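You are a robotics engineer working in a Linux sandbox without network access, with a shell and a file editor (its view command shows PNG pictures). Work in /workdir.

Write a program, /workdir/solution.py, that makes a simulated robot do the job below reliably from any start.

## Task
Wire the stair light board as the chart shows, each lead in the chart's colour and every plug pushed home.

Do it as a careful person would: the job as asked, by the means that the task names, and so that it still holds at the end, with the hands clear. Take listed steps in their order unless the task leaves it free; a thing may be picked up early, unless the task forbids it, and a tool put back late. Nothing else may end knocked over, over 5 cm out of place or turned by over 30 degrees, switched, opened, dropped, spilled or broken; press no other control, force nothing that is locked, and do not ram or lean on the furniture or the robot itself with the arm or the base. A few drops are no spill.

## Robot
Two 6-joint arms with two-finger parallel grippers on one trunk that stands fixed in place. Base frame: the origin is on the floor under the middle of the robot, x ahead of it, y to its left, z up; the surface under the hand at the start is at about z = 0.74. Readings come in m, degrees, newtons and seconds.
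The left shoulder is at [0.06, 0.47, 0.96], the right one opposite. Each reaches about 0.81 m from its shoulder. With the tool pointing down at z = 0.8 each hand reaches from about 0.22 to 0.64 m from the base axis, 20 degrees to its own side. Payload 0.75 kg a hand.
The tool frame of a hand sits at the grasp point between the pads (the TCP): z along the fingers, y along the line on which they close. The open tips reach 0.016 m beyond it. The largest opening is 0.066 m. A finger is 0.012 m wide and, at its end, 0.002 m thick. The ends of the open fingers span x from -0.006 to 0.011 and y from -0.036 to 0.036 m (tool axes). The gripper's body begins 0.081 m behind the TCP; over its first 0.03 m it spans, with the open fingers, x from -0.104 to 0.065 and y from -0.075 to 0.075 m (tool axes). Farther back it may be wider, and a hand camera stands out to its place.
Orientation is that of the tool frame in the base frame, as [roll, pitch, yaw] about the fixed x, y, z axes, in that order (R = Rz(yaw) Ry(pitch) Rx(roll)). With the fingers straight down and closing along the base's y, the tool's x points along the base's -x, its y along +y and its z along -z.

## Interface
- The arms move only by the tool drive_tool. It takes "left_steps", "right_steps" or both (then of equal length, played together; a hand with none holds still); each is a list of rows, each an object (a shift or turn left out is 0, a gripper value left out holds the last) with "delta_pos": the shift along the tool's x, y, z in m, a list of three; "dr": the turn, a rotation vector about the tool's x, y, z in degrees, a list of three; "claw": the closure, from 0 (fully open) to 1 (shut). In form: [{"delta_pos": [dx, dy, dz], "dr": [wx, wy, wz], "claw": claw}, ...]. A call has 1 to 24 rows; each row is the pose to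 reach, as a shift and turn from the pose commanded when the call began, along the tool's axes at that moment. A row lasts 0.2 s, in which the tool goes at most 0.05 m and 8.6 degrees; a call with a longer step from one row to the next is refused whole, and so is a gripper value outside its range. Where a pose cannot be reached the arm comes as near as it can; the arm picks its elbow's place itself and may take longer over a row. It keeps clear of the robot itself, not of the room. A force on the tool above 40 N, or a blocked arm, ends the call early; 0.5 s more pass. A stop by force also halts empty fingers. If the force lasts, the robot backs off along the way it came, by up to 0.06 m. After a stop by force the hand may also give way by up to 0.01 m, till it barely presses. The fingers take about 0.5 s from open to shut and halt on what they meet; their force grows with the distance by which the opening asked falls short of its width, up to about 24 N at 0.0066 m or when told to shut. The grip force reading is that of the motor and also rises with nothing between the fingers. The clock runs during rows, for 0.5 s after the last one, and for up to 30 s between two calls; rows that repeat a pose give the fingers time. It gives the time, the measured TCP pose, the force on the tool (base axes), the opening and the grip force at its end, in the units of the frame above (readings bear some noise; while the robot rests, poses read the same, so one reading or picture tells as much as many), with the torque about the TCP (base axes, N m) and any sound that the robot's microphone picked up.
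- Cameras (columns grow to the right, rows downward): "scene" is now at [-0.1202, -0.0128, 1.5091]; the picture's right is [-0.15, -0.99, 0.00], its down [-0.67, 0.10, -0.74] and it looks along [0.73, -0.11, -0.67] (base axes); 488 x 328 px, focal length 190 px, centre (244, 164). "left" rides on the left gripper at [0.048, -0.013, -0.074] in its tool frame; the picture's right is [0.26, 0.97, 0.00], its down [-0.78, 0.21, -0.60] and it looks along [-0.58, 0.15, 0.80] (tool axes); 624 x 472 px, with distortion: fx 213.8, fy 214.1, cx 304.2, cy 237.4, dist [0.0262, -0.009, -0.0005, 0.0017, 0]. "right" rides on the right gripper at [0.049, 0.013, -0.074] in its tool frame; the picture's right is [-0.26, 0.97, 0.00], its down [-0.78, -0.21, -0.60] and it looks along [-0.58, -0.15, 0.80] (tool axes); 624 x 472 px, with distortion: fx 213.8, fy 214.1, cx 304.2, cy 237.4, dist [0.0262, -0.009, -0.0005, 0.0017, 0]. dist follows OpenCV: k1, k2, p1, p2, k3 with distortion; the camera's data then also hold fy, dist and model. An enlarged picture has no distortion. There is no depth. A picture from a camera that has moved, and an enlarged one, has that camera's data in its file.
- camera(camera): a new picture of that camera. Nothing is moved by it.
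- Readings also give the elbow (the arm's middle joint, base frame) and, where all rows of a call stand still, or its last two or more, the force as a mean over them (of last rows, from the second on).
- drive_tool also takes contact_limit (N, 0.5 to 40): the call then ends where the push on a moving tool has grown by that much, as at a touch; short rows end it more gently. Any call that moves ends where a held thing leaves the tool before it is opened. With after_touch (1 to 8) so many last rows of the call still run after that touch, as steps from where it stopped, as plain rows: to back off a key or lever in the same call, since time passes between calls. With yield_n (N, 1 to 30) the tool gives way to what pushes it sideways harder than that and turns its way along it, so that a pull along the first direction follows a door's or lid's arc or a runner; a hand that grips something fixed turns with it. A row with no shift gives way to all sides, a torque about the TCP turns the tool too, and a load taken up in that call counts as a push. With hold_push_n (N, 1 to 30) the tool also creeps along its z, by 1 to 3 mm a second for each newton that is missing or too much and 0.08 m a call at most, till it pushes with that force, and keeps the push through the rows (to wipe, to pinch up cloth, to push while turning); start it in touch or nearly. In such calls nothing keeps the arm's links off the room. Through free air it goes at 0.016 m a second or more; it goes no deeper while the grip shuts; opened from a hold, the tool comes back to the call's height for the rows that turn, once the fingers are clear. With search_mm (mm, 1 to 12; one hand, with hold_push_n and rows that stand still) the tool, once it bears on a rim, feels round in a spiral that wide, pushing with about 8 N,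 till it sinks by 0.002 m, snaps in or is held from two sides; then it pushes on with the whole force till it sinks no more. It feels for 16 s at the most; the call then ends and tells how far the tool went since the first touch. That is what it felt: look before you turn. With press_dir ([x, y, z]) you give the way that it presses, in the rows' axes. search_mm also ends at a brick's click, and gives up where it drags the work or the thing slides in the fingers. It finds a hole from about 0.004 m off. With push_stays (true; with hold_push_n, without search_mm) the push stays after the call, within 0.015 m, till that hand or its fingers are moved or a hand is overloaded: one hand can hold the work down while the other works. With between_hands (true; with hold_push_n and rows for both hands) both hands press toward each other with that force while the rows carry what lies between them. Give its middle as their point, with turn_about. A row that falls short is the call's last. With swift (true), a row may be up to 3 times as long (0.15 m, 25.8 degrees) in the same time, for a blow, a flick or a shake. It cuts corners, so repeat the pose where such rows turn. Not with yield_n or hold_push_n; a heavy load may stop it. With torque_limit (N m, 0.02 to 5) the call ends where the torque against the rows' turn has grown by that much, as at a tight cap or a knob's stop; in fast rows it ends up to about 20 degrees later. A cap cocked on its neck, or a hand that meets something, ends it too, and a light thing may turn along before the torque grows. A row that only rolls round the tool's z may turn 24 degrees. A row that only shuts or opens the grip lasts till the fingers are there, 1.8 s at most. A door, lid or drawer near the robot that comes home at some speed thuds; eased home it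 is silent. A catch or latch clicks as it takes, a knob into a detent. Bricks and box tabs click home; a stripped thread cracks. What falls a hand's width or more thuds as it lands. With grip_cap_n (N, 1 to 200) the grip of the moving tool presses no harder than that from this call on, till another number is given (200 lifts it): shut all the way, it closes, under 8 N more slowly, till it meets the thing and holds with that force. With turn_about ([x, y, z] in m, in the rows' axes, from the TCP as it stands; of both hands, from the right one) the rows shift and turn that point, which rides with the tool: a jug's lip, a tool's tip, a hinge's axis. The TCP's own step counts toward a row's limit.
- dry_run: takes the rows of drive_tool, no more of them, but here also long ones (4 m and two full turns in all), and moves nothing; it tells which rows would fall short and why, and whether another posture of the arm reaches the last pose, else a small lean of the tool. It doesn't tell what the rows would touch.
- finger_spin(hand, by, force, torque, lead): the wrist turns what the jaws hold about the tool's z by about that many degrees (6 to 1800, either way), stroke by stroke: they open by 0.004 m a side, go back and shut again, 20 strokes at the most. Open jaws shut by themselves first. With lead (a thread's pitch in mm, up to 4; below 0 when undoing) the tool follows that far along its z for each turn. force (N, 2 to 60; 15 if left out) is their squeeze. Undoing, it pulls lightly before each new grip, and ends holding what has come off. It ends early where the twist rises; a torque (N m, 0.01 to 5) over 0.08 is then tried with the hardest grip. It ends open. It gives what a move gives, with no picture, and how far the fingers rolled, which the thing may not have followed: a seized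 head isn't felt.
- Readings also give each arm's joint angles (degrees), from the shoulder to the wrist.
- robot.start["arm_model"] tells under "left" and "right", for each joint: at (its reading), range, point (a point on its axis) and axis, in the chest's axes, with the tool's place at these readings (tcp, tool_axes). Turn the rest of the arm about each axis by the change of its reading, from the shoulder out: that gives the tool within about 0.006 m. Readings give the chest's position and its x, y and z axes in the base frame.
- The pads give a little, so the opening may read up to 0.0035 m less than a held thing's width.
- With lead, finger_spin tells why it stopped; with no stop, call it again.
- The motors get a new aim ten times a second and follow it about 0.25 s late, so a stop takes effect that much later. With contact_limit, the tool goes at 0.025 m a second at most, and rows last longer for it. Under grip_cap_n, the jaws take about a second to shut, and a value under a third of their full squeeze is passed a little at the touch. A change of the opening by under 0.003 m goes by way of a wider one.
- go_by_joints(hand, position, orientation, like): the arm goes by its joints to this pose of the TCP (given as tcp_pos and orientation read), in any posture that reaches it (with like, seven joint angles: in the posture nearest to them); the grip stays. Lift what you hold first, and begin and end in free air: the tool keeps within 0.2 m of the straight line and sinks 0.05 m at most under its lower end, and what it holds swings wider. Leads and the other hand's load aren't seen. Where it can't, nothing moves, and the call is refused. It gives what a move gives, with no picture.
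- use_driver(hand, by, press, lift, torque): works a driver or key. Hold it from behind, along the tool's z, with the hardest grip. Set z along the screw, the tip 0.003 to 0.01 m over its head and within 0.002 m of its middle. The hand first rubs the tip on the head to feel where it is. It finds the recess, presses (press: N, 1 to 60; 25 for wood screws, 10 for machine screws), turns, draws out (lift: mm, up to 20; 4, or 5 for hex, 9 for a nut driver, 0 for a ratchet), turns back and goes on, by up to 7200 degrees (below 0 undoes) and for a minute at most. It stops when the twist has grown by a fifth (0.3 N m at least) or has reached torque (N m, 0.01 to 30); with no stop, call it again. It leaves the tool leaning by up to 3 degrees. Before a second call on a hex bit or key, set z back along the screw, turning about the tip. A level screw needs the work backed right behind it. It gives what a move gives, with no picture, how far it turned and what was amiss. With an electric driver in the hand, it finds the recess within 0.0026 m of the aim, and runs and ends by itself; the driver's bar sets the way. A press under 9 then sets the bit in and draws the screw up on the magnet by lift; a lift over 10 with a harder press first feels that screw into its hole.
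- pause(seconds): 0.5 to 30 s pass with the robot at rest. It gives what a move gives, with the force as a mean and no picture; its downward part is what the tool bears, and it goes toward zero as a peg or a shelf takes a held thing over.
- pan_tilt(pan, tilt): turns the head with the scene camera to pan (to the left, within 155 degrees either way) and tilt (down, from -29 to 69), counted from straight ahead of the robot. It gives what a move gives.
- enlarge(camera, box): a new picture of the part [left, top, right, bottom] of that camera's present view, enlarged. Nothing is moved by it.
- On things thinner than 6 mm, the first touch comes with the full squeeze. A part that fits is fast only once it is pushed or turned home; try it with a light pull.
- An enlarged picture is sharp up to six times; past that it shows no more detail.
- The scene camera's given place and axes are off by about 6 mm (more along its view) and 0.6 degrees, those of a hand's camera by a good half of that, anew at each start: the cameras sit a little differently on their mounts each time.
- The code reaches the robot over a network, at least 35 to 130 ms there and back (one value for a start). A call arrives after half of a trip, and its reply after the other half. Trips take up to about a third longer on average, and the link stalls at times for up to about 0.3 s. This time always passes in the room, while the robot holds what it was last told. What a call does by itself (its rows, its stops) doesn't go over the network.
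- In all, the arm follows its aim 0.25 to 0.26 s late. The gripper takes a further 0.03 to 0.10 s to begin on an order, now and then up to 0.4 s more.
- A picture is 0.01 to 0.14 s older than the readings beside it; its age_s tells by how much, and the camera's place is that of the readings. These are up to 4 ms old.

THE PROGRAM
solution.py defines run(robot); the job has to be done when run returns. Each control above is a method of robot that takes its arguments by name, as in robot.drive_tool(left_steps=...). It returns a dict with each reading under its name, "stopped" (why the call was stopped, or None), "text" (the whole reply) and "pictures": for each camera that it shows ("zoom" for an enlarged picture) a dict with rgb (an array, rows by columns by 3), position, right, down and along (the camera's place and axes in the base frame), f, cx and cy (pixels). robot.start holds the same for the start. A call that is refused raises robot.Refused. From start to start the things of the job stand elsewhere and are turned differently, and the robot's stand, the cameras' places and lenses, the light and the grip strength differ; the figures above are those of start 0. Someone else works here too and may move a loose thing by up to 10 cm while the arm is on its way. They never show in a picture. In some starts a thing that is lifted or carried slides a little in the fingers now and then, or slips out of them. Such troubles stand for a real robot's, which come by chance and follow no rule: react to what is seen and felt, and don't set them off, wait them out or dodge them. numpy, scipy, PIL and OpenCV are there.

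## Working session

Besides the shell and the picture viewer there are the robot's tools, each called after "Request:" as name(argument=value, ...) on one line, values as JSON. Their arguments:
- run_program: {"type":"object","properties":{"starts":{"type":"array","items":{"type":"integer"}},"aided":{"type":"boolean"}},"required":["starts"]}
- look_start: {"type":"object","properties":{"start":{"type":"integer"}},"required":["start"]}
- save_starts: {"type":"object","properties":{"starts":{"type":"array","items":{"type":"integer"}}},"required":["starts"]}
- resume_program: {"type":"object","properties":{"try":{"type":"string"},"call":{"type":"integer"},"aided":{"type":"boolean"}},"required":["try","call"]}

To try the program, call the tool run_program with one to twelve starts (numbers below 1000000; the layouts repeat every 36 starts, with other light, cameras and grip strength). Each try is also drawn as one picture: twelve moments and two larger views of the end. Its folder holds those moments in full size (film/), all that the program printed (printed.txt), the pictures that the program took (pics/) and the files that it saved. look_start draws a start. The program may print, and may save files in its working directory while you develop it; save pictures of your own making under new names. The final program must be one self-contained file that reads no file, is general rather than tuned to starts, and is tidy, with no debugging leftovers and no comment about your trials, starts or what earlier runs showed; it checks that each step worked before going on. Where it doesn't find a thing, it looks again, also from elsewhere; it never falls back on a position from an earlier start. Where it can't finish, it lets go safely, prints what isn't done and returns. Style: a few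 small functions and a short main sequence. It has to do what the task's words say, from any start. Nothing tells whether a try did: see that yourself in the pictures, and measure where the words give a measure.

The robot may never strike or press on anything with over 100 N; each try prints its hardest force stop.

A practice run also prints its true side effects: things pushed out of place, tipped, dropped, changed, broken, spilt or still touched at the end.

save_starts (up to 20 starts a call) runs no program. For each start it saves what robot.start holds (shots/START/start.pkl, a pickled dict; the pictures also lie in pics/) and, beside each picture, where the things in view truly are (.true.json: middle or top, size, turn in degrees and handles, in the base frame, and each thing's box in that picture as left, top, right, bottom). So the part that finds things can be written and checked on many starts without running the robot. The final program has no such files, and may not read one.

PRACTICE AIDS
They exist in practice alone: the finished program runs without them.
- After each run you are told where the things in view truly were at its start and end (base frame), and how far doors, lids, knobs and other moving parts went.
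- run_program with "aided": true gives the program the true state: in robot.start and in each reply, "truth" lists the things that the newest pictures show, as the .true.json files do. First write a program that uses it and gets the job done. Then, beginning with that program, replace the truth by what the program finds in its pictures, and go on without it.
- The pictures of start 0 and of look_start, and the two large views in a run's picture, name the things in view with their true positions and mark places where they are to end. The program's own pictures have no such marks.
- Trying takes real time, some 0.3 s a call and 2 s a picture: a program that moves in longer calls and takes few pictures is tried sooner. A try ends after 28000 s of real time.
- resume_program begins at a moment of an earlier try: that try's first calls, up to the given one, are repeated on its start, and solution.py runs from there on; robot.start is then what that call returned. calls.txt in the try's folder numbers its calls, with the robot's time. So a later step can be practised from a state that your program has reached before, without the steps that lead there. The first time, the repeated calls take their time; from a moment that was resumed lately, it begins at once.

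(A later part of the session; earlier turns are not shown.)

Request:
run_program(starts=[318,326,340,360,366,331,332,333,334,335,336,337], aided=true)

```text
start 318: the program ran to its end; ended at 801 s after 642 calls; force stops 0; side effects: none; picture: runs/043_start318/film.png
truly, at the start (base frame, m): red lead middle [0.576, 0.153, 0.743]; red plug middle [0.522, 0.191, 0.746], turned -120.0 degrees; red plug middle [0.5, 0.155, 0.746], turned -121.0 degrees; red lead middle [0.375, -0.35, 0.748]; red plug middle [0.291, -0.347, 0.746], turned -74.0 degrees; red plug middle [0.303, -0.388, 0.746], turned -74.0 degrees; yellow lead middle [0.47, 0.228, 0.743]; yellow plug middle [0.387, 0.222, 0.746], turned -71.0 degrees; yellow plug middle [0.401, 0.182, 0.746], turned -71.0 degrees; yellow lead middle [0.468, -0.382, 0.743]; yellow plug middle [0.4, -0.334, 0.746], turned -111.0 degrees; yellow plug middle [0.385, -0.373, 0.746], turned -111.0 degrees; red lead middle [0.563, 0.328, 0.743]; red plug middle [0.49, 0.37, 0.746], turned -106.0 degrees; blue lead middle [0.496, -0.481, 0.743]; blue plug middle [0.413, -0.492, 0.746], turned -68.0 degrees
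truly, at the end (base frame, m): red lead middle [0.453, 0.072, 0.85]; red plug middle [0.467, 0.065, 0.789], turned -132.0 degrees; red plug middle [0.4, 0.088, 0.788], turned -113.0 degrees; red lead middle [0.437, -0.174, 0.846]; red plug middle [0.386, -0.212, 0.789], turned -60.0 degrees; red plug middle [0.454, -0.195, 0.789], turned -48.0 degrees; yellow lead middle [0.566, -0.068, 0.836]; yellow plug middle [0.533, -0.011, 0.789], turned -142.0 degrees; yellow plug middle [0.528, -0.126, 0.789], turned -29.0 degrees; yellow lead middle [0.517, -0.068, 0.84]; yellow plug middle [0.485, -0.008, 0.789], turned -172.0 degrees; yellow plug middle [0.48, -0.124, 0.789], turned -40.0 degrees; red lead middle [0.383, -0.004, 0.845]; red plug middle [0.351, -0.038, 0.791], turned -118.0 degrees; red plug middle [0.355, 0.035, 0.789], turned -45.0 degrees; blue lead middle [0.34, -0.11, 0.865]
All the leads are plugged home.
0 troubles 642 calls 1543 s

start 326: the program ran to its end; ended at 846 s after 691 calls; force stops 0; side effects: none; picture: runs/043_start326/film.png
truly, at the start (base frame, m): red lead middle [0.56, 0.325, 0.743]; red plug middle [0.496, 0.351, 0.746], turned -89.0 degrees; red plug middle [0.497, 0.309, 0.746], turned -89.0 degrees; red lead middle [0.4, -0.249, 0.743]; red plug middle [0.337, -0.194, 0.746], turned -117.0 degrees; red plug middle [0.319, -0.231, 0.746], turned -117.0 degrees; yellow lead middle [0.485, 0.43, 0.743]; yellow plug middle [0.402, 0.432, 0.746], turned -77.0 degrees; yellow plug middle [0.411, 0.391, 0.746], turned -77.0 degrees; yellow lead middle [0.487, -0.17, 0.743]; yellow plug middle [0.407, -0.149, 0.746], turned -90.0 degrees; yellow plug middle [0.407, -0.191, 0.746], turned -90.0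 degrees; red lead middle [0.392, 0.426, 0.743]; red plug middle [0.309, 0.411, 0.746], turned -65.0 degrees; red plug middle [0.327, 0.373, 0.746], turned -65.0 degrees; blue lead middle [0.4, -0.321, 0.743]
truly, at the end (base frame, m): red lead middle [0.419, 0.22, 0.839]; red plug middle [0.371, 0.225, 0.788], turned -116.0 degrees; red plug middle [0.437, 0.201, 0.789], turned -14.0 degrees; red lead middle [0.378, -0.059, 0.858]; red plug middle [0.351, -0.074, 0.789], turned 170.0 degrees; red plug middle [0.419, -0.059, 0.789], turned -64.0 degrees; yellow lead middle [0.484, 0.069, 0.841]; yellow plug middle [0.453, 0.127, 0.789], turned -121.0 degrees; yellow plug middle [0.446, 0.012, 0.789], turned -16.0 degrees; yellow lead middle [0.533, 0.063, 0.834]; yellow plug middle [0.501, 0.124, 0.789], turned -154.0 degrees; yellow plug middle [0.494, 0.008, 0.789], turned -37.0 degrees; red lead middle [0.351, 0.123, 0.836]; red plug middle [0.319, 0.1, 0.789], turned -135.0 degrees; red plug middle [0.324, 0.173, 0.789], turned -105.0 degrees; blue lead middle [0.29, 0.025, 0.844]
red lead: the plug in supply L did not go home
All the leads are plugged home.
1 troubles 691 calls 1557 s

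start 340: the program ran to its end; ended at 793 s after 616 calls; force stops 0; side effects: none; picture: runs/043_start340/film.png
truly, at the start (base frame, m): red lead middle [0.416, 0.196, 0.743]; red plug middle [0.332, 0.198, 0.746], turned -78.0 degrees; red plug middle [0.341, 0.158, 0.746], turned -77.0 degrees; red lead middle [0.336, -0.34, 0.743]; red plug middle [0.253, -0.354, 0.746], turned -66.0 degrees; red plug middle [0.271, -0.393, 0.746], turned -66.0 degrees; yellow lead middle [0.486, 0.242, 0.743]; yellow plug middle [0.407, 0.271, 0.746], turned -96.0 degrees; yellow plug middle [0.403, 0.23, 0.746], turned -94.0 degrees; yellow lead middle [0.408, -0.327, 0.743]; yellow plug middle [0.33, -0.295, 0.746], turned -98.0 degrees; yellow plug middle [0.326, -0.338, 0.746], turned -97.0 degrees; red lead middle [0.455, 0.343, 0.743]; red plug middle [0.374, 0.365, 0.746], turned -91.0 degrees; red plug middle [0.374, 0.323, 0.746], turned -91.0 degrees; blue lead middle [0.401, -0.497, 0.743]
truly, at the end (base frame, m): red lead middle [0.29, 0.058, 0.846]; red plug middle [0.337, 0.071, 0.789], turned -122.0 degrees; red plug middle [0.269, 0.087, 0.789], turned -28.0 degrees; red lead middle [0.227, -0.014, 0.857]; red plug middle [0.234, -0.043, 0.789], turned 30.0 degrees; red plug middle [0.229, 0.03, 0.789], turned -173.0 degrees; yellow lead middle [0.446, -0.053, 0.846]; yellow plug middle [0.411, 0.003, 0.789], turned -133.0 degrees; yellow plug middle [0.418, -0.112, 0.789], turned -1.0 degrees; yellow lead middle [0.384, -0.055, 0.841]; yellow plug middle [0.37, -0.115, 0.789], turned -16.0 degrees; yellow plug middle [0.363, 0.0, 0.789], turned -81.0 degrees; red lead middle [0.337, -0.231, 0.821]; red plug middle [0.352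, -0.188, 0.789], turned -179.0 degrees; red plug middle [0.286, -0.213, 0.789], turned 18.0 degrees; blue lead middle [0.229, -0.133, 0.853]
All the leads are plugged home.
0 troubles 616 calls 1483 s

start 360: the program ran to its end; ended at 787 s after 611 calls; force stops 0; side effects: none; picture: runs/043_start360/film.png
truly, at the start (base frame, m): red lead middle [0.623, 0.182, 0.743]; red plug middle [0.541, 0.198, 0.746], turned -87.0 degrees; red plug middle [0.543, 0.156, 0.746], turned -87.0 degrees; red lead middle [0.519, -0.347, 0.743]; red plug middle [0.435, -0.339, 0.746], turned -80.0 degrees; red plug middle [0.442, -0.381, 0.746], turned -80.0 degrees; yellow lead middle [0.695, 0.272, 0.743]; yellow plug middle [0.612, 0.268, 0.746], turned -72.0 degrees; yellow plug middle [0.625, 0.228, 0.746], turned -72.0 degrees; yellow lead middle [0.651, -0.272, 0.743]; yellow plug middle [0.574, -0.303, 0.746], turned -53.0 degrees; yellow plug middle [0.599, -0.337, 0.746], turned -53.0 degrees; red lead middle [0.604, 0.344, 0.743]; red plug middle [0.52, 0.351, 0.746], turned -109.0 degrees; blue lead middle [0.511, -0.44, 0.743]; blue plug middle [0.431, -0.414, 0.746], turned -93.0 degrees
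truly, at the end (base frame, m): red lead middle [0.479, 0.082, 0.85]; red plug middle [0.445, 0.076, 0.789], turned -112.0 degrees; red plug middle [0.513, 0.061, 0.789], turned -8.0 degrees; red lead middle [0.448, -0.024, 0.827]; red plug middle [0.406, 0.018, 0.789], turned -168.0 degrees; red plug middle [0.412, -0.055, 0.788], turned -73.0 degrees; yellow lead middle [0.58, -0.066, 0.831]; yellow plug middle [0.541, -0.009, 0.789], turned -155.0 degrees; yellow plug middle [0.55, -0.125, 0.789], turned -31.0 degrees; yellow lead middle [0.615, -0.059, 0.842]; yellow plug middle [0.598, -0.121, 0.789], turned -33.0 degrees; yellow plug middle [0.589, -0.005, 0.789], turned -1.0 degrees; red lead middle [0.498, -0.208, 0.859]; red plug middle [0.468, -0.223, 0.788], turned 162.0 degrees; red plug middle [0.533, -0.198, 0.789], turned -66.0 degrees; blue lead middle [0.452, -0.132, 0.85]
All the leads are plugged home.
0 troubles 611 calls 1491 s

start 366: the program ran to its end; ended at 724 s after 581 calls; force stops 0; side effects: none; picture: runs/043_start366/film.png
truly, at the start (base frame, m): red lead middle [0.453, 0.177, 0.743]; red plug middle [0.387, 0.224, 0.746], turned -118.0 degrees; red plug middle [0.368, 0.187, 0.746], turned -118.0 degrees; red lead middle [0.461, -0.352, 0.743]; red plug middle [0.385, -0.316, 0.746], turned -101.0 degrees; red plug middle [0.377, -0.357, 0.746], turned -101.0 degrees; yellow lead middle [0.531, 0.29, 0.743]; yellow plug middle [0.457, 0.328, 0.746], turned -102.0 degrees; yellow plug middle [0.448, 0.287, 0.746], turned -102.0 degrees; yellow lead middle [0.38, -0.285, 0.743]; yellow plug middle [0.302, -0.261, 0.746], turned -95.0 degrees; yellow plug middle [0.298, -0.303, 0.746], turned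 -95.0 degrees; red lead middle [0.558, 0.443, 0.743]; red plug middle [0.474, 0.438, 0.746], turned -72.0 degrees; blue lead middle [0.554, -0.483, 0.743]; blue plug middle [0.477, -0.449, 0.746], turned -128.0 degrees
truly, at the end (base frame, m): red lead middle [0.381, 0.08, 0.852]; red plug middle [0.399, 0.097, 0.788], turned -147.0 degrees; red plug middle [0.332, 0.117, 0.789], turned -148.0 degrees; red lead middle [0.261, 0.024, 0.832]; red plug middle [0.289, 0.061, 0.789], turned 100.0 degrees; red plug middle [0.29, -0.012, 0.789], turned -12.0 degrees; yellow lead middle [0.502, -0.033, 0.846]; yellow plug middle [0.47, 0.026, 0.789], turned -145.0 degrees; yellow plug middle [0.471, -0.09, 0.789], turned -27.0 degrees; yellow lead middle [0.458, -0.032, 0.836]; yellow plug middle [0.422, 0.025, 0.789], turned 179.0 degrees; yellow plug middle [0.423, -0.091, 0.789], turned -54.0 degrees; red lead middle [0.389, -0.201, 0.818]; red plug middle [0.402, -0.163, 0.789], turned -163.0 degrees; red plug middle [0.335, -0.184, 0.789], turned 16.0 degrees; blue lead middle [0.294, -0.096, 0.859]
All the leads are plugged home.
0 troubles 581 calls 1478 s

start 331: the program ran to its end; ended at 841 s after 683 calls; force stops 1, the hardest at 40 N; side effects: none; picture: runs/043_start331/film.png
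truly, at the start (base frame, m): red lead middle [0.609, 0.285, 0.743]; red plug middle [0.526, 0.295, 0.746], turned -82.0 degrees; red plug middle [0.531, 0.253, 0.746], turned -82.0 degrees; red lead middle [0.463, -0.356, 0.743]; red plug middle [0.392, -0.311, 0.746], turned -108.0 degrees; red plug middle [0.379, -0.351, 0.746], turned -108.0 degrees; yellow lead middle [0.657, 0.348, 0.743]; yellow plug middle [0.582, 0.376, 0.746], turned -102.0 degrees; yellow plug middle [0.573, 0.335, 0.746], turned -102.0 degrees; yellow lead middle [0.554, -0.224, 0.743]; yellow plug middle [0.471, -0.215, 0.746], turned -81.0 degrees; yellow plug middle [0.478, -0.257, 0.746], turned -81.0 degrees; red lead middle [0.442, 0.524, 0.743]; red plug middle [0.365, 0.49, 0.746], turned -52.0 degrees; red plug middle [0.391, 0.457, 0.746], turned -52.0 degrees; wiring board middle [0.466, 0.036, 0.767], turned -94.0 degrees
truly, at the end (base frame, m): red lead middle [0.478, 0.186, 0.864]; red plug middle [0.432, 0.189, 0.789], turned -120.0 degrees; red plug middle [0.497, 0.164, 0.789], turned -16.0 degrees; red lead middle [0.445, -0.126, 0.851]; red plug middle [0.479, -0.096, 0.789], turned -110.0 degrees; red plug middle [0.411, -0.111, 0.789], turned -70.0 degrees; yellow lead middle [0.538, 0.033, 0.851]; yellow plug middle [0.514, 0.091, 0.789], turned -134.0 degrees; yellow plug middle [0.506, -0.025, 0.789], turned -10.0 degrees; yellow lead middle [0.592, 0.027, 0.838]; yellow plug middle [0.562, 0.087, 0.789], turned -164.0 degrees; yellow plug middle [0.554, -0.028, 0.789], turned -26.0 degrees; red lead middle [0.421, 0.099, 0.836]; red plug middle [0.385, 0.137, 0.789], turned -143.0 degrees; red plug middle [0.38, 0.064, 0.789], turned 25.0 degrees; blue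 lead middle [0.381, -0.026, 0.86]
red lead: the red plug has slipped in the fingers
All the leads are plugged home.
1 troubles 683 calls 1679 s

start 332: the program ran to its end; ended at 772 s after 590 calls; force stops 0; side effects: none; picture: runs/043_start332/film.png
truly, at the start (base frame, m): red lead middle [0.673, 0.317, 0.743]; red plug middle [0.59, 0.328, 0.746], turned -83.0 degrees; red plug middle [0.595, 0.287, 0.746], turned -83.0 degrees; red lead middle [0.485, -0.229, 0.743]; red plug middle [0.402, -0.236, 0.746], turned -71.0 degrees; red plug middle [0.415, -0.275, 0.746], turned -71.0 degrees; yellow lead middle [0.543, 0.452, 0.743]; yellow plug middle [0.465, 0.423, 0.746], turned -55.0 degrees; yellow plug middle [0.489, 0.389, 0.746], turned -55.0 degrees; yellow lead middle [0.607, -0.215, 0.743]; yellow plug middle [0.548, -0.156, 0.746], turned -121.0 degrees; yellow plug middle [0.527, -0.192, 0.746], turned -121.0 degrees; red lead middle [0.678, 0.491, 0.743]; red plug middle [0.604, 0.53, 0.746], turned -103.0 degrees; red plug middle [0.595, 0.489, 0.746], turned -103.0 degrees; wiring board middle [0.522, 0.079, 0.767], turned -92.0 degrees
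truly, at the end (base frame, m): red lead middle [0.507, 0.207, 0.857]; red plug middle [0.548, 0.208, 0.789], turned -140.0 degrees; red plug middle [0.482, 0.23, 0.788], turned 30.0 degrees; red lead middle [0.52, -0.071, 0.863]; red plug middle [0.541, -0.051, 0.789], turned -156.0 degrees; red plug middle [0.473, -0.07, 0.789], turned -66.0 degrees; yellow lead middle [0.648, 0.072, 0.839]; yellow plug middle [0.616, 0.134, 0.789], turned -143.0 degrees; yellow plug middle [0.613, 0.018, 0.789], turned -105.0 degrees; yellow lead middle [0.601, 0.075, 0.838]; yellow plug middle [0.568, 0.135, 0.789], turned -149.0 degrees; yellow plug middle [0.565, 0.02, 0.789], turned -39.0 degrees; red lead middle [0.449, 0.132, 0.861]; red plug middle [0.435, 0.103, 0.789], turned 156.0 degrees; red plug middle [0.437, 0.176, 0.789], turned -120.0 degrees; blue lead middle [0.462, 0.026, 0.843]
All the leads are plugged home.
0 troubles 590 calls 1459 s

start 333: the program ran to its end; ended at 816 s after 618 calls; force stops 0; side effects: none; picture: runs/043_start333/film.png
truly, at the start (base frame, m): red lead middle [0.454, 0.171, 0.743]; red plug middle [0.371, 0.183, 0.746], turned -84.0 degrees; red plug middle [0.375, 0.142, 0.746], turned -84.0 degrees; red lead middle [0.395, -0.361, 0.743]; red plug middle [0.331, -0.306, 0.746], turned -113.0 degrees; red plug middle [0.314, -0.345, 0.746], turned -113.0 degrees; yellow lead middle [0.481, 0.252, 0.743]; yellow plug middle [0.398, 0.26, 0.746], turned -81.0 degrees; yellow plug middle [0.404, 0.219, 0.746], turned -81.0 degrees; yellow lead middle [0.487, -0.303, 0.743]; yellow plug middle [0.405, -0.286, 0.746], turned -87.0 degrees; yellow plug middle [0.407, -0.328, 0.746], turned -87.0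 degrees; red lead middle [0.383, 0.357, 0.743]; red plug middle [0.3, 0.362, 0.746], turned -79.0 degrees; red plug middle [0.308, 0.321, 0.746], turned -79.0 degrees; blue lead middle [0.464, -0.442, 0.743]
truly, at the end (base frame, m): red lead middle [0.383, 0.081, 0.85]; red plug middle [0.345, 0.075, 0.789], turned -138.0 degrees; red plug middle [0.413, 0.057, 0.788], turned -19.0 degrees; red lead middle [0.381, -0.202, 0.857]; red plug middle [0.355, -0.225, 0.789], turned 172.0 degrees; red plug middle [0.421, -0.203, 0.789], turned -65.0 degrees; yellow lead middle [0.522, -0.069, 0.834]; yellow plug middle [0.485, -0.013, 0.789], turned -162.0 degrees; yellow plug middle [0.489, -0.129, 0.789], turned -28.0 degrees; yellow lead middle [0.472, -0.072, 0.846]; yellow plug middle [0.437, -0.014, 0.789], turned -171.0 degrees; yellow plug middle [0.441, -0.13, 0.789], turned -57.0 degrees; red lead middle [0.343, -0.019, 0.832]; red plug middle [0.304, 0.018, 0.789], turned -167.0 degrees; red plug middle [0.307, -0.055, 0.789], turned 16.0 degrees; blue lead middle [0.315, -0.102, 0.823]
All the leads are plugged home.
0 troubles 618 calls 1499 s

start 334: the program ran to its end; ended at 790 s after 586 calls; force stops 0; side effects: none; picture: runs/043_start334/film.png
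truly, at the start (base frame, m): red lead middle [0.567, 0.153, 0.743]; red plug middle [0.487, 0.18, 0.746], turned -94.0 degrees; red plug middle [0.484, 0.138, 0.746], turned -94.0 degrees; red lead middle [0.505, -0.442, 0.743]; red plug middle [0.447, -0.382, 0.746], turned -122.0 degrees; red plug middle [0.425, -0.417, 0.746], turned -122.0 degrees; yellow lead middle [0.408, 0.282, 0.743]; yellow plug middle [0.324, 0.277, 0.746], turned -71.0 degrees; yellow plug middle [0.338, 0.237, 0.746], turned -71.0 degrees; yellow lead middle [0.603, -0.286, 0.743]; yellow plug middle [0.521, -0.304, 0.746], turned -63.0 degrees; yellow plug middle [0.54, -0.341, 0.746], turned -63.0 degrees; red lead middle [0.587, 0.306, 0.743]; red plug middle [0.513, 0.346, 0.746], turned -104.0 degrees; red plug middle [0.503, 0.305, 0.746], turned -104.0 degrees; blue lead middle [0.67, -0.487, 0.743]
truly, at the end (base frame, m): red lead middle [0.502, 0.075, 0.863]; red plug middle [0.455, 0.075, 0.789], turned -111.0 degrees; red plug middle [0.521, 0.052, 0.789], turned -21.0 degrees; red lead middle [0.414, -0.024, 0.861]; red plug middle [0.407, -0.052, 0.789], turned -163.0 degrees; red plug middle [0.41, 0.021, 0.789], turned -61.0 degrees; yellow lead middle [0.618, -0.083, 0.845]; yellow plug middle [0.588, -0.023, 0.789], turned -141.0 degrees; yellow plug middle [0.584, -0.139, 0.789], turned -37.0 degrees; yellow lead middle [0.561, -0.07, 0.852]; yellow plug middle [0.54, -0.021, 0.789], turned -87.0 degrees; yellow plug middle [0.536, -0.137, 0.789], turned -36.0 degrees; red lead middle [0.482, -0.188, 0.854]; red plug middle [0.443, -0.225, 0.789], turned -45.0 degrees; red plug middle [0.511, -0.208, 0.789], turned -5.0 degrees; blue lead middle [0.424, -0.131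, 0.856]
All the leads are plugged home.
0 troubles 586 calls 1465 s

start 335: the program ran to its end; ended at 1088 s after 857 calls; force stops 2, the hardest at 40 N; side effects: none; picture: runs/043_start335/film.png
truly, at the start (base frame, m): red lead middle [0.382, 0.278, 0.743]; red plug middle [0.299, 0.292, 0.746], turned -85.0 degrees; red plug middle [0.303, 0.25, 0.746], turned -85.0 degrees; red lead middle [0.351, -0.225, 0.743]; red plug middle [0.272, -0.2, 0.746], turned -93.0 degrees; red plug middle [0.269, -0.242, 0.746], turned -93.0 degrees; yellow lead middle [0.49, 0.355, 0.743]; yellow plug middle [0.409, 0.376, 0.746], turned -90.0 degrees; yellow plug middle [0.409, 0.334, 0.746], turned -90.0 degrees; yellow lead middle [0.509, -0.211, 0.743]; yellow plug middle [0.429, -0.189, 0.746], turned -90.0 degrees; yellow plug middle [0.429, -0.231, 0.746], turned -90.0 degrees; red lead middle [0.573, 0.445, 0.743]; red plug middle [0.494, 0.474, 0.746], turned -96.0 degrees; blue lead middle [0.479, -0.375, 0.743]; blue plug middle [0.398, -0.355, 0.746], turned -89.0 degrees
truly, at the end (base frame, m): red lead middle [0.241, 0.116, 0.849]; red plug middle [0.255, 0.066, 0.789], turned 177.0 degrees; red plug middle [0.255, 0.139, 0.789], turned -39.0 degrees; red lead middle [0.317, -0.078, 0.848]; red plug middle [0.299, -0.106, 0.789], turned -140.0 degrees; red plug middle [0.366, -0.086, 0.789], turned -59.0 degrees; yellow lead middle [0.391, 0.077, 0.823]; yellow plug middle [0.387, 0.102, 0.789], turned -34.0 degrees; yellow plug middle [0.387, -0.013, 0.789], turned -1.0 degrees; yellow lead middle [0.468, 0.045, 0.844]; yellow plug middle [0.435, 0.103, 0.789], turned -175.0 degrees; yellow plug middle [0.435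, -0.013, 0.789], turned -34.0 degrees; red lead middle [0.334, 0.16, 0.855]; red plug middle [0.298, 0.194, 0.789], turned 153.0 degrees; red plug middle [0.364, 0.174, 0.789], turned -125.0 degrees; blue lead middle [0.281, -0.01, 0.849]
blue lead: the blue plug has slipped in the fingers
yellow lead: stopped in row 1 (right hand): the force on the tool passed its limit at 40 N (the readings are from after the stop); the commanded pose is now the measured one
All the leads are plugged home.
2 troubles 857 calls 2161 s

start 336: the program ran to its end; ended at 727 s after 588 calls; force stops 0; side effects: none; picture: runs/043_start336/film.png
truly, at the start (base frame, m): red lead middle [0.556, 0.268, 0.743]; red plug middle [0.476, 0.292, 0.746], turned -93.0 degrees; red plug middle [0.474, 0.25, 0.746], turned -93.0 degrees; red lead middle [0.53, -0.309, 0.744]; red plug middle [0.45, -0.285, 0.746], turned -93.0 degrees; red plug middle [0.448, -0.326, 0.746], turned -92.0 degrees; yellow lead middle [0.435, 0.331, 0.743]; yellow plug middle [0.357, 0.359, 0.746], turned -95.0 degrees; yellow plug middle [0.353, 0.317, 0.746], turned -95.0 degrees; yellow lead middle [0.474, -0.253, 0.743]; yellow plug middle [0.41, -0.199, 0.746], turned -116.0 degrees; yellow plug middle [0.392, -0.237, 0.746], turned -116.0 degrees; red lead middle [0.509, 0.475, 0.743]; red plug middle [0.427, 0.492, 0.746], turned -87.0 degrees; red plug middle [0.429, 0.45, 0.746], turned -87.0 degrees; blue lead middle [0.606, -0.419, 0.743]
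truly, at the end (base frame, m): red lead middle [0.466, 0.185, 0.863]; red plug middle [0.42, 0.187, 0.789], turned -120.0 degrees; red plug middle [0.485, 0.16, 0.789], turned -10.0 degrees; red lead middle [0.417, -0.099, 0.859]; red plug middle [0.387, -0.111, 0.789], turned 175.0 degrees; red plug middle [0.456, -0.098, 0.788], turned -70.0 degrees; yellow lead middle [0.526, 0.027, 0.843]; yellow plug middle [0.499, 0.086, 0.789], turned -122.0 degrees; yellow plug middle [0.486, -0.029, 0.789], turned -26.0 degrees; yellow lead middle [0.575, 0.019, 0.835]; yellow plug middle [0.547, 0.081, 0.789], turned -152.0 degrees; yellow plug middle [0.534, -0.034, 0.789], turned -43.0 degrees; red lead middle [0.379, 0.104, 0.863]; red plug middle [0.364, 0.065, 0.789], turned -117.0 degrees; red plug middle [0.372, 0.137, 0.789], turned -15.0 degrees; blue lead middle [0.389, -0.017, 0.849]
All the leads are plugged home.
0 troubles 588 calls 1363 s

start 337: the program ran to its end; ended at 738 s after 616 calls; force stops 0; side effects: none; picture: runs/043_start337/film.png
truly, at the start (base frame, m): red lead middle [0.506, 0.23, 0.746]; red plug middle [0.428, 0.265, 0.746], turned -94.0 degrees; red plug middle [0.425, 0.223, 0.746], turned -94.0 degrees; red lead middle [0.51, -0.324, 0.743]; red plug middle [0.428, -0.343, 0.746], turned -62.0 degrees; red plug middle [0.448, -0.38, 0.746], turned -62.0 degrees; yellow lead middle [0.593, 0.3, 0.743]; yellow plug middle [0.51, 0.299, 0.746], turned -75.0 degrees; yellow plug middle [0.521, 0.259, 0.746], turned -75.0 degrees; yellow lead middle [0.645, -0.273, 0.743]; yellow plug middle [0.567, -0.244, 0.746], turned -96.0 degrees; yellow plug middle [0.563, -0.286, 0.746], turned -96.0 degrees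; red lead middle [0.507, 0.411, 0.743]; red plug middle [0.425, 0.428, 0.746], turned -87.0 degrees; red plug middle [0.427, 0.386, 0.746], turned -87.0 degrees; blue lead middle [0.614, -0.404, 0.743]
truly, at the end (base frame, m): red lead middle [0.465, 0.115, 0.866]; red plug middle [0.42, 0.125, 0.789], turned -129.0 degrees; red plug middle [0.489, 0.113, 0.789], turned -38.0 degrees; red lead middle [0.487, -0.127, 0.85]; red plug middle [0.454, -0.173, 0.789], turned -70.0 degrees; red plug middle [0.519, -0.146, 0.789], turned 10.0 degrees; yellow lead middle [0.608, -0.003, 0.835]; yellow plug middle [0.567, 0.049, 0.789], turned -154.0 degrees; yellow plug middle [0.58, -0.066, 0.789], turned -24.0 degrees; yellow lead middle [0.554, -0.01, 0.852]; yellow plug middle [0.519, 0.044, 0.789], turned -159.0 degrees; yellow plug middle [0.532, -0.072, 0.789], turned -45.0 degrees; red lead middle [0.418, 0.017, 0.837]; red plug middle [0.392, -0.007, 0.79], turned -139.0 degrees; red plug middle [0.384, 0.065, 0.789], turned -96.0 degrees; blue lead middle [0.406, -0.08, 0.864]
All the leads are plugged home.
0 troubles 616 calls 1396 s
```

```bash
cd /workdir && cp -r src old/src_043; ls runs | tail -15; wc -l src/*.py; grep -n "stand\|gap\|home\|press" runs/043_start318/notes.txt | head -80
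```

```text
042_start328
042_start329
042_start330
043_start318
043_start326
043_start331
043_start332
043_start333
043_start334
043_start335
043_start336
043_start337
043_start340
043_start360
043_start366
   167 src/a_head.py
   302 src/b_vision.py
   255 src/c_arm.py
   299 src/d_scene.py
   251 src/e_plan.py
   443 src/f_work.py
   197 src/g_main.py
    17 src/x_drag.py
    40 src/x_flop.py
     8 src/x_force.py
     1 src/x_lim.py
    11 src/x_loop.py
     7 src/x_side.py
    16 src/x_spin.py
     6 src/x_step.py
     7 src/x_swing.py
    81 src/z_dev.py
  2108 total
3:[51] snap 12 loose 0 standing 0 home t 67.8
26:[91] standing [-0.   0.1] 0.73 0.92 gap 0.1 TRUE d[ 6. -4. -2.] z0.789 tilt 1/1
28:[99] snap 11 loose 1 standing 1 home t 134.2
51:[132] standing [-0.  0.] 0.73 0.92 gap -0.1 TRUE d[ 5. -3. -0.] z0.788 tilt 0/3
53:[140] snap 10 loose 2 standing 2 home t 178.6
78:[175] standing [ 0.1 -0.1] 0.73 0.87 gap 0.2 TRUE d[ 5. -3. -1.] z0.789 tilt 1/2
80:[183] snap 9 loose 3 standing 3 home t 236.7
107:[219] standing [ 0.7 -0.4] 0.75 0.92 gap 2.0 TRUE d[ 5. -3. -1.] z0.790 tilt 1/1
109:[227] snap 8 loose 4 standing 3 home t 287.0
111:[231] standing [-0.1  0.4] 0.72 0.98 gap 1.7 TRUE d[ 6. -2. -1.] z0.790 tilt 1/1
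117:[241] standing [0.3 0.3] 0.73 0.98 gap 0.0 TRUE d[ 6. -3. -2.] z0.789 tilt 1/0
119:[249] snap 8 loose 4 standing 4 home t 312.0
142:[284] standing [0.3 0.2] 0.73 0.85 gap 0.3 TRUE d[ 4. -2. -1.] z0.789 tilt 1/0
144:[292] snap 7 loose 5 standing 5 home t 372.4
169:[323] standing [ 0.1 -0.2] 0.73 0.86 gap 0.1 TRUE d[ 5. -1. -1.] z0.789 tilt 1/2
171:[331] snap 6 loose 6 standing 6 home t 414.5
194:[363] standing [0.  0.1] 0.73 0.64 gap -0.2 TRUE d[ 5. -1. -2.] z0.789 tilt 1/3
196:[371] snap 5 loose 7 standing 7 home t 469.1
221:[406] standing [ 0.2 -0. ] 0.73 0.68 gap 0.1 TRUE d[ 6. -1. -1.] z0.789 tilt 1/3
223:[414] snap 4 loose 8 standing 8 home t 520.7
245:[451] standing [ 0.1 -0.2] 0.47 0.69 gap 2.4 TRUE d[ 5. -2. -1.] z0.791 tilt 2/4
247:[459] snap 3 loose 9 standing 8 home t 581.8
249:[463] standing [ 0.4 -0. ] 0.58 0.78 gap 2.3 TRUE d[ 6. -2. -0.] z0.791 tilt 2/3
262:[485] standing [ 0.5 -0.2] 0.52 0.83 gap 1.5 TRUE d[ 6. -2. -1.] z0.790 tilt 2/3
264:[493] snap 3 loose 9 standing 9 home t 614.5
290:[530] standing [ 0.3 -0.2] 0.73 0.83 gap -0.0 TRUE d[ 6. -3. -1.] z0.789 tilt 1/2
292:[538] snap 2 loose 10 standing 10 home t 673.6
312:[577] standing [ 0.2 -0.2] 0.73 0.97 gap 0.2 TRUE d[ 7. -3. -0.] z0.788 tilt 0/1
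314:[585] snap 1 loose 11 standing 11 home t 737.3
340:[628] standing [ 0.2 -0.1] 0.73 0.91 gap 0.1 TRUE d[ 6. -3. -2.] z0.789 tilt 1/2
```

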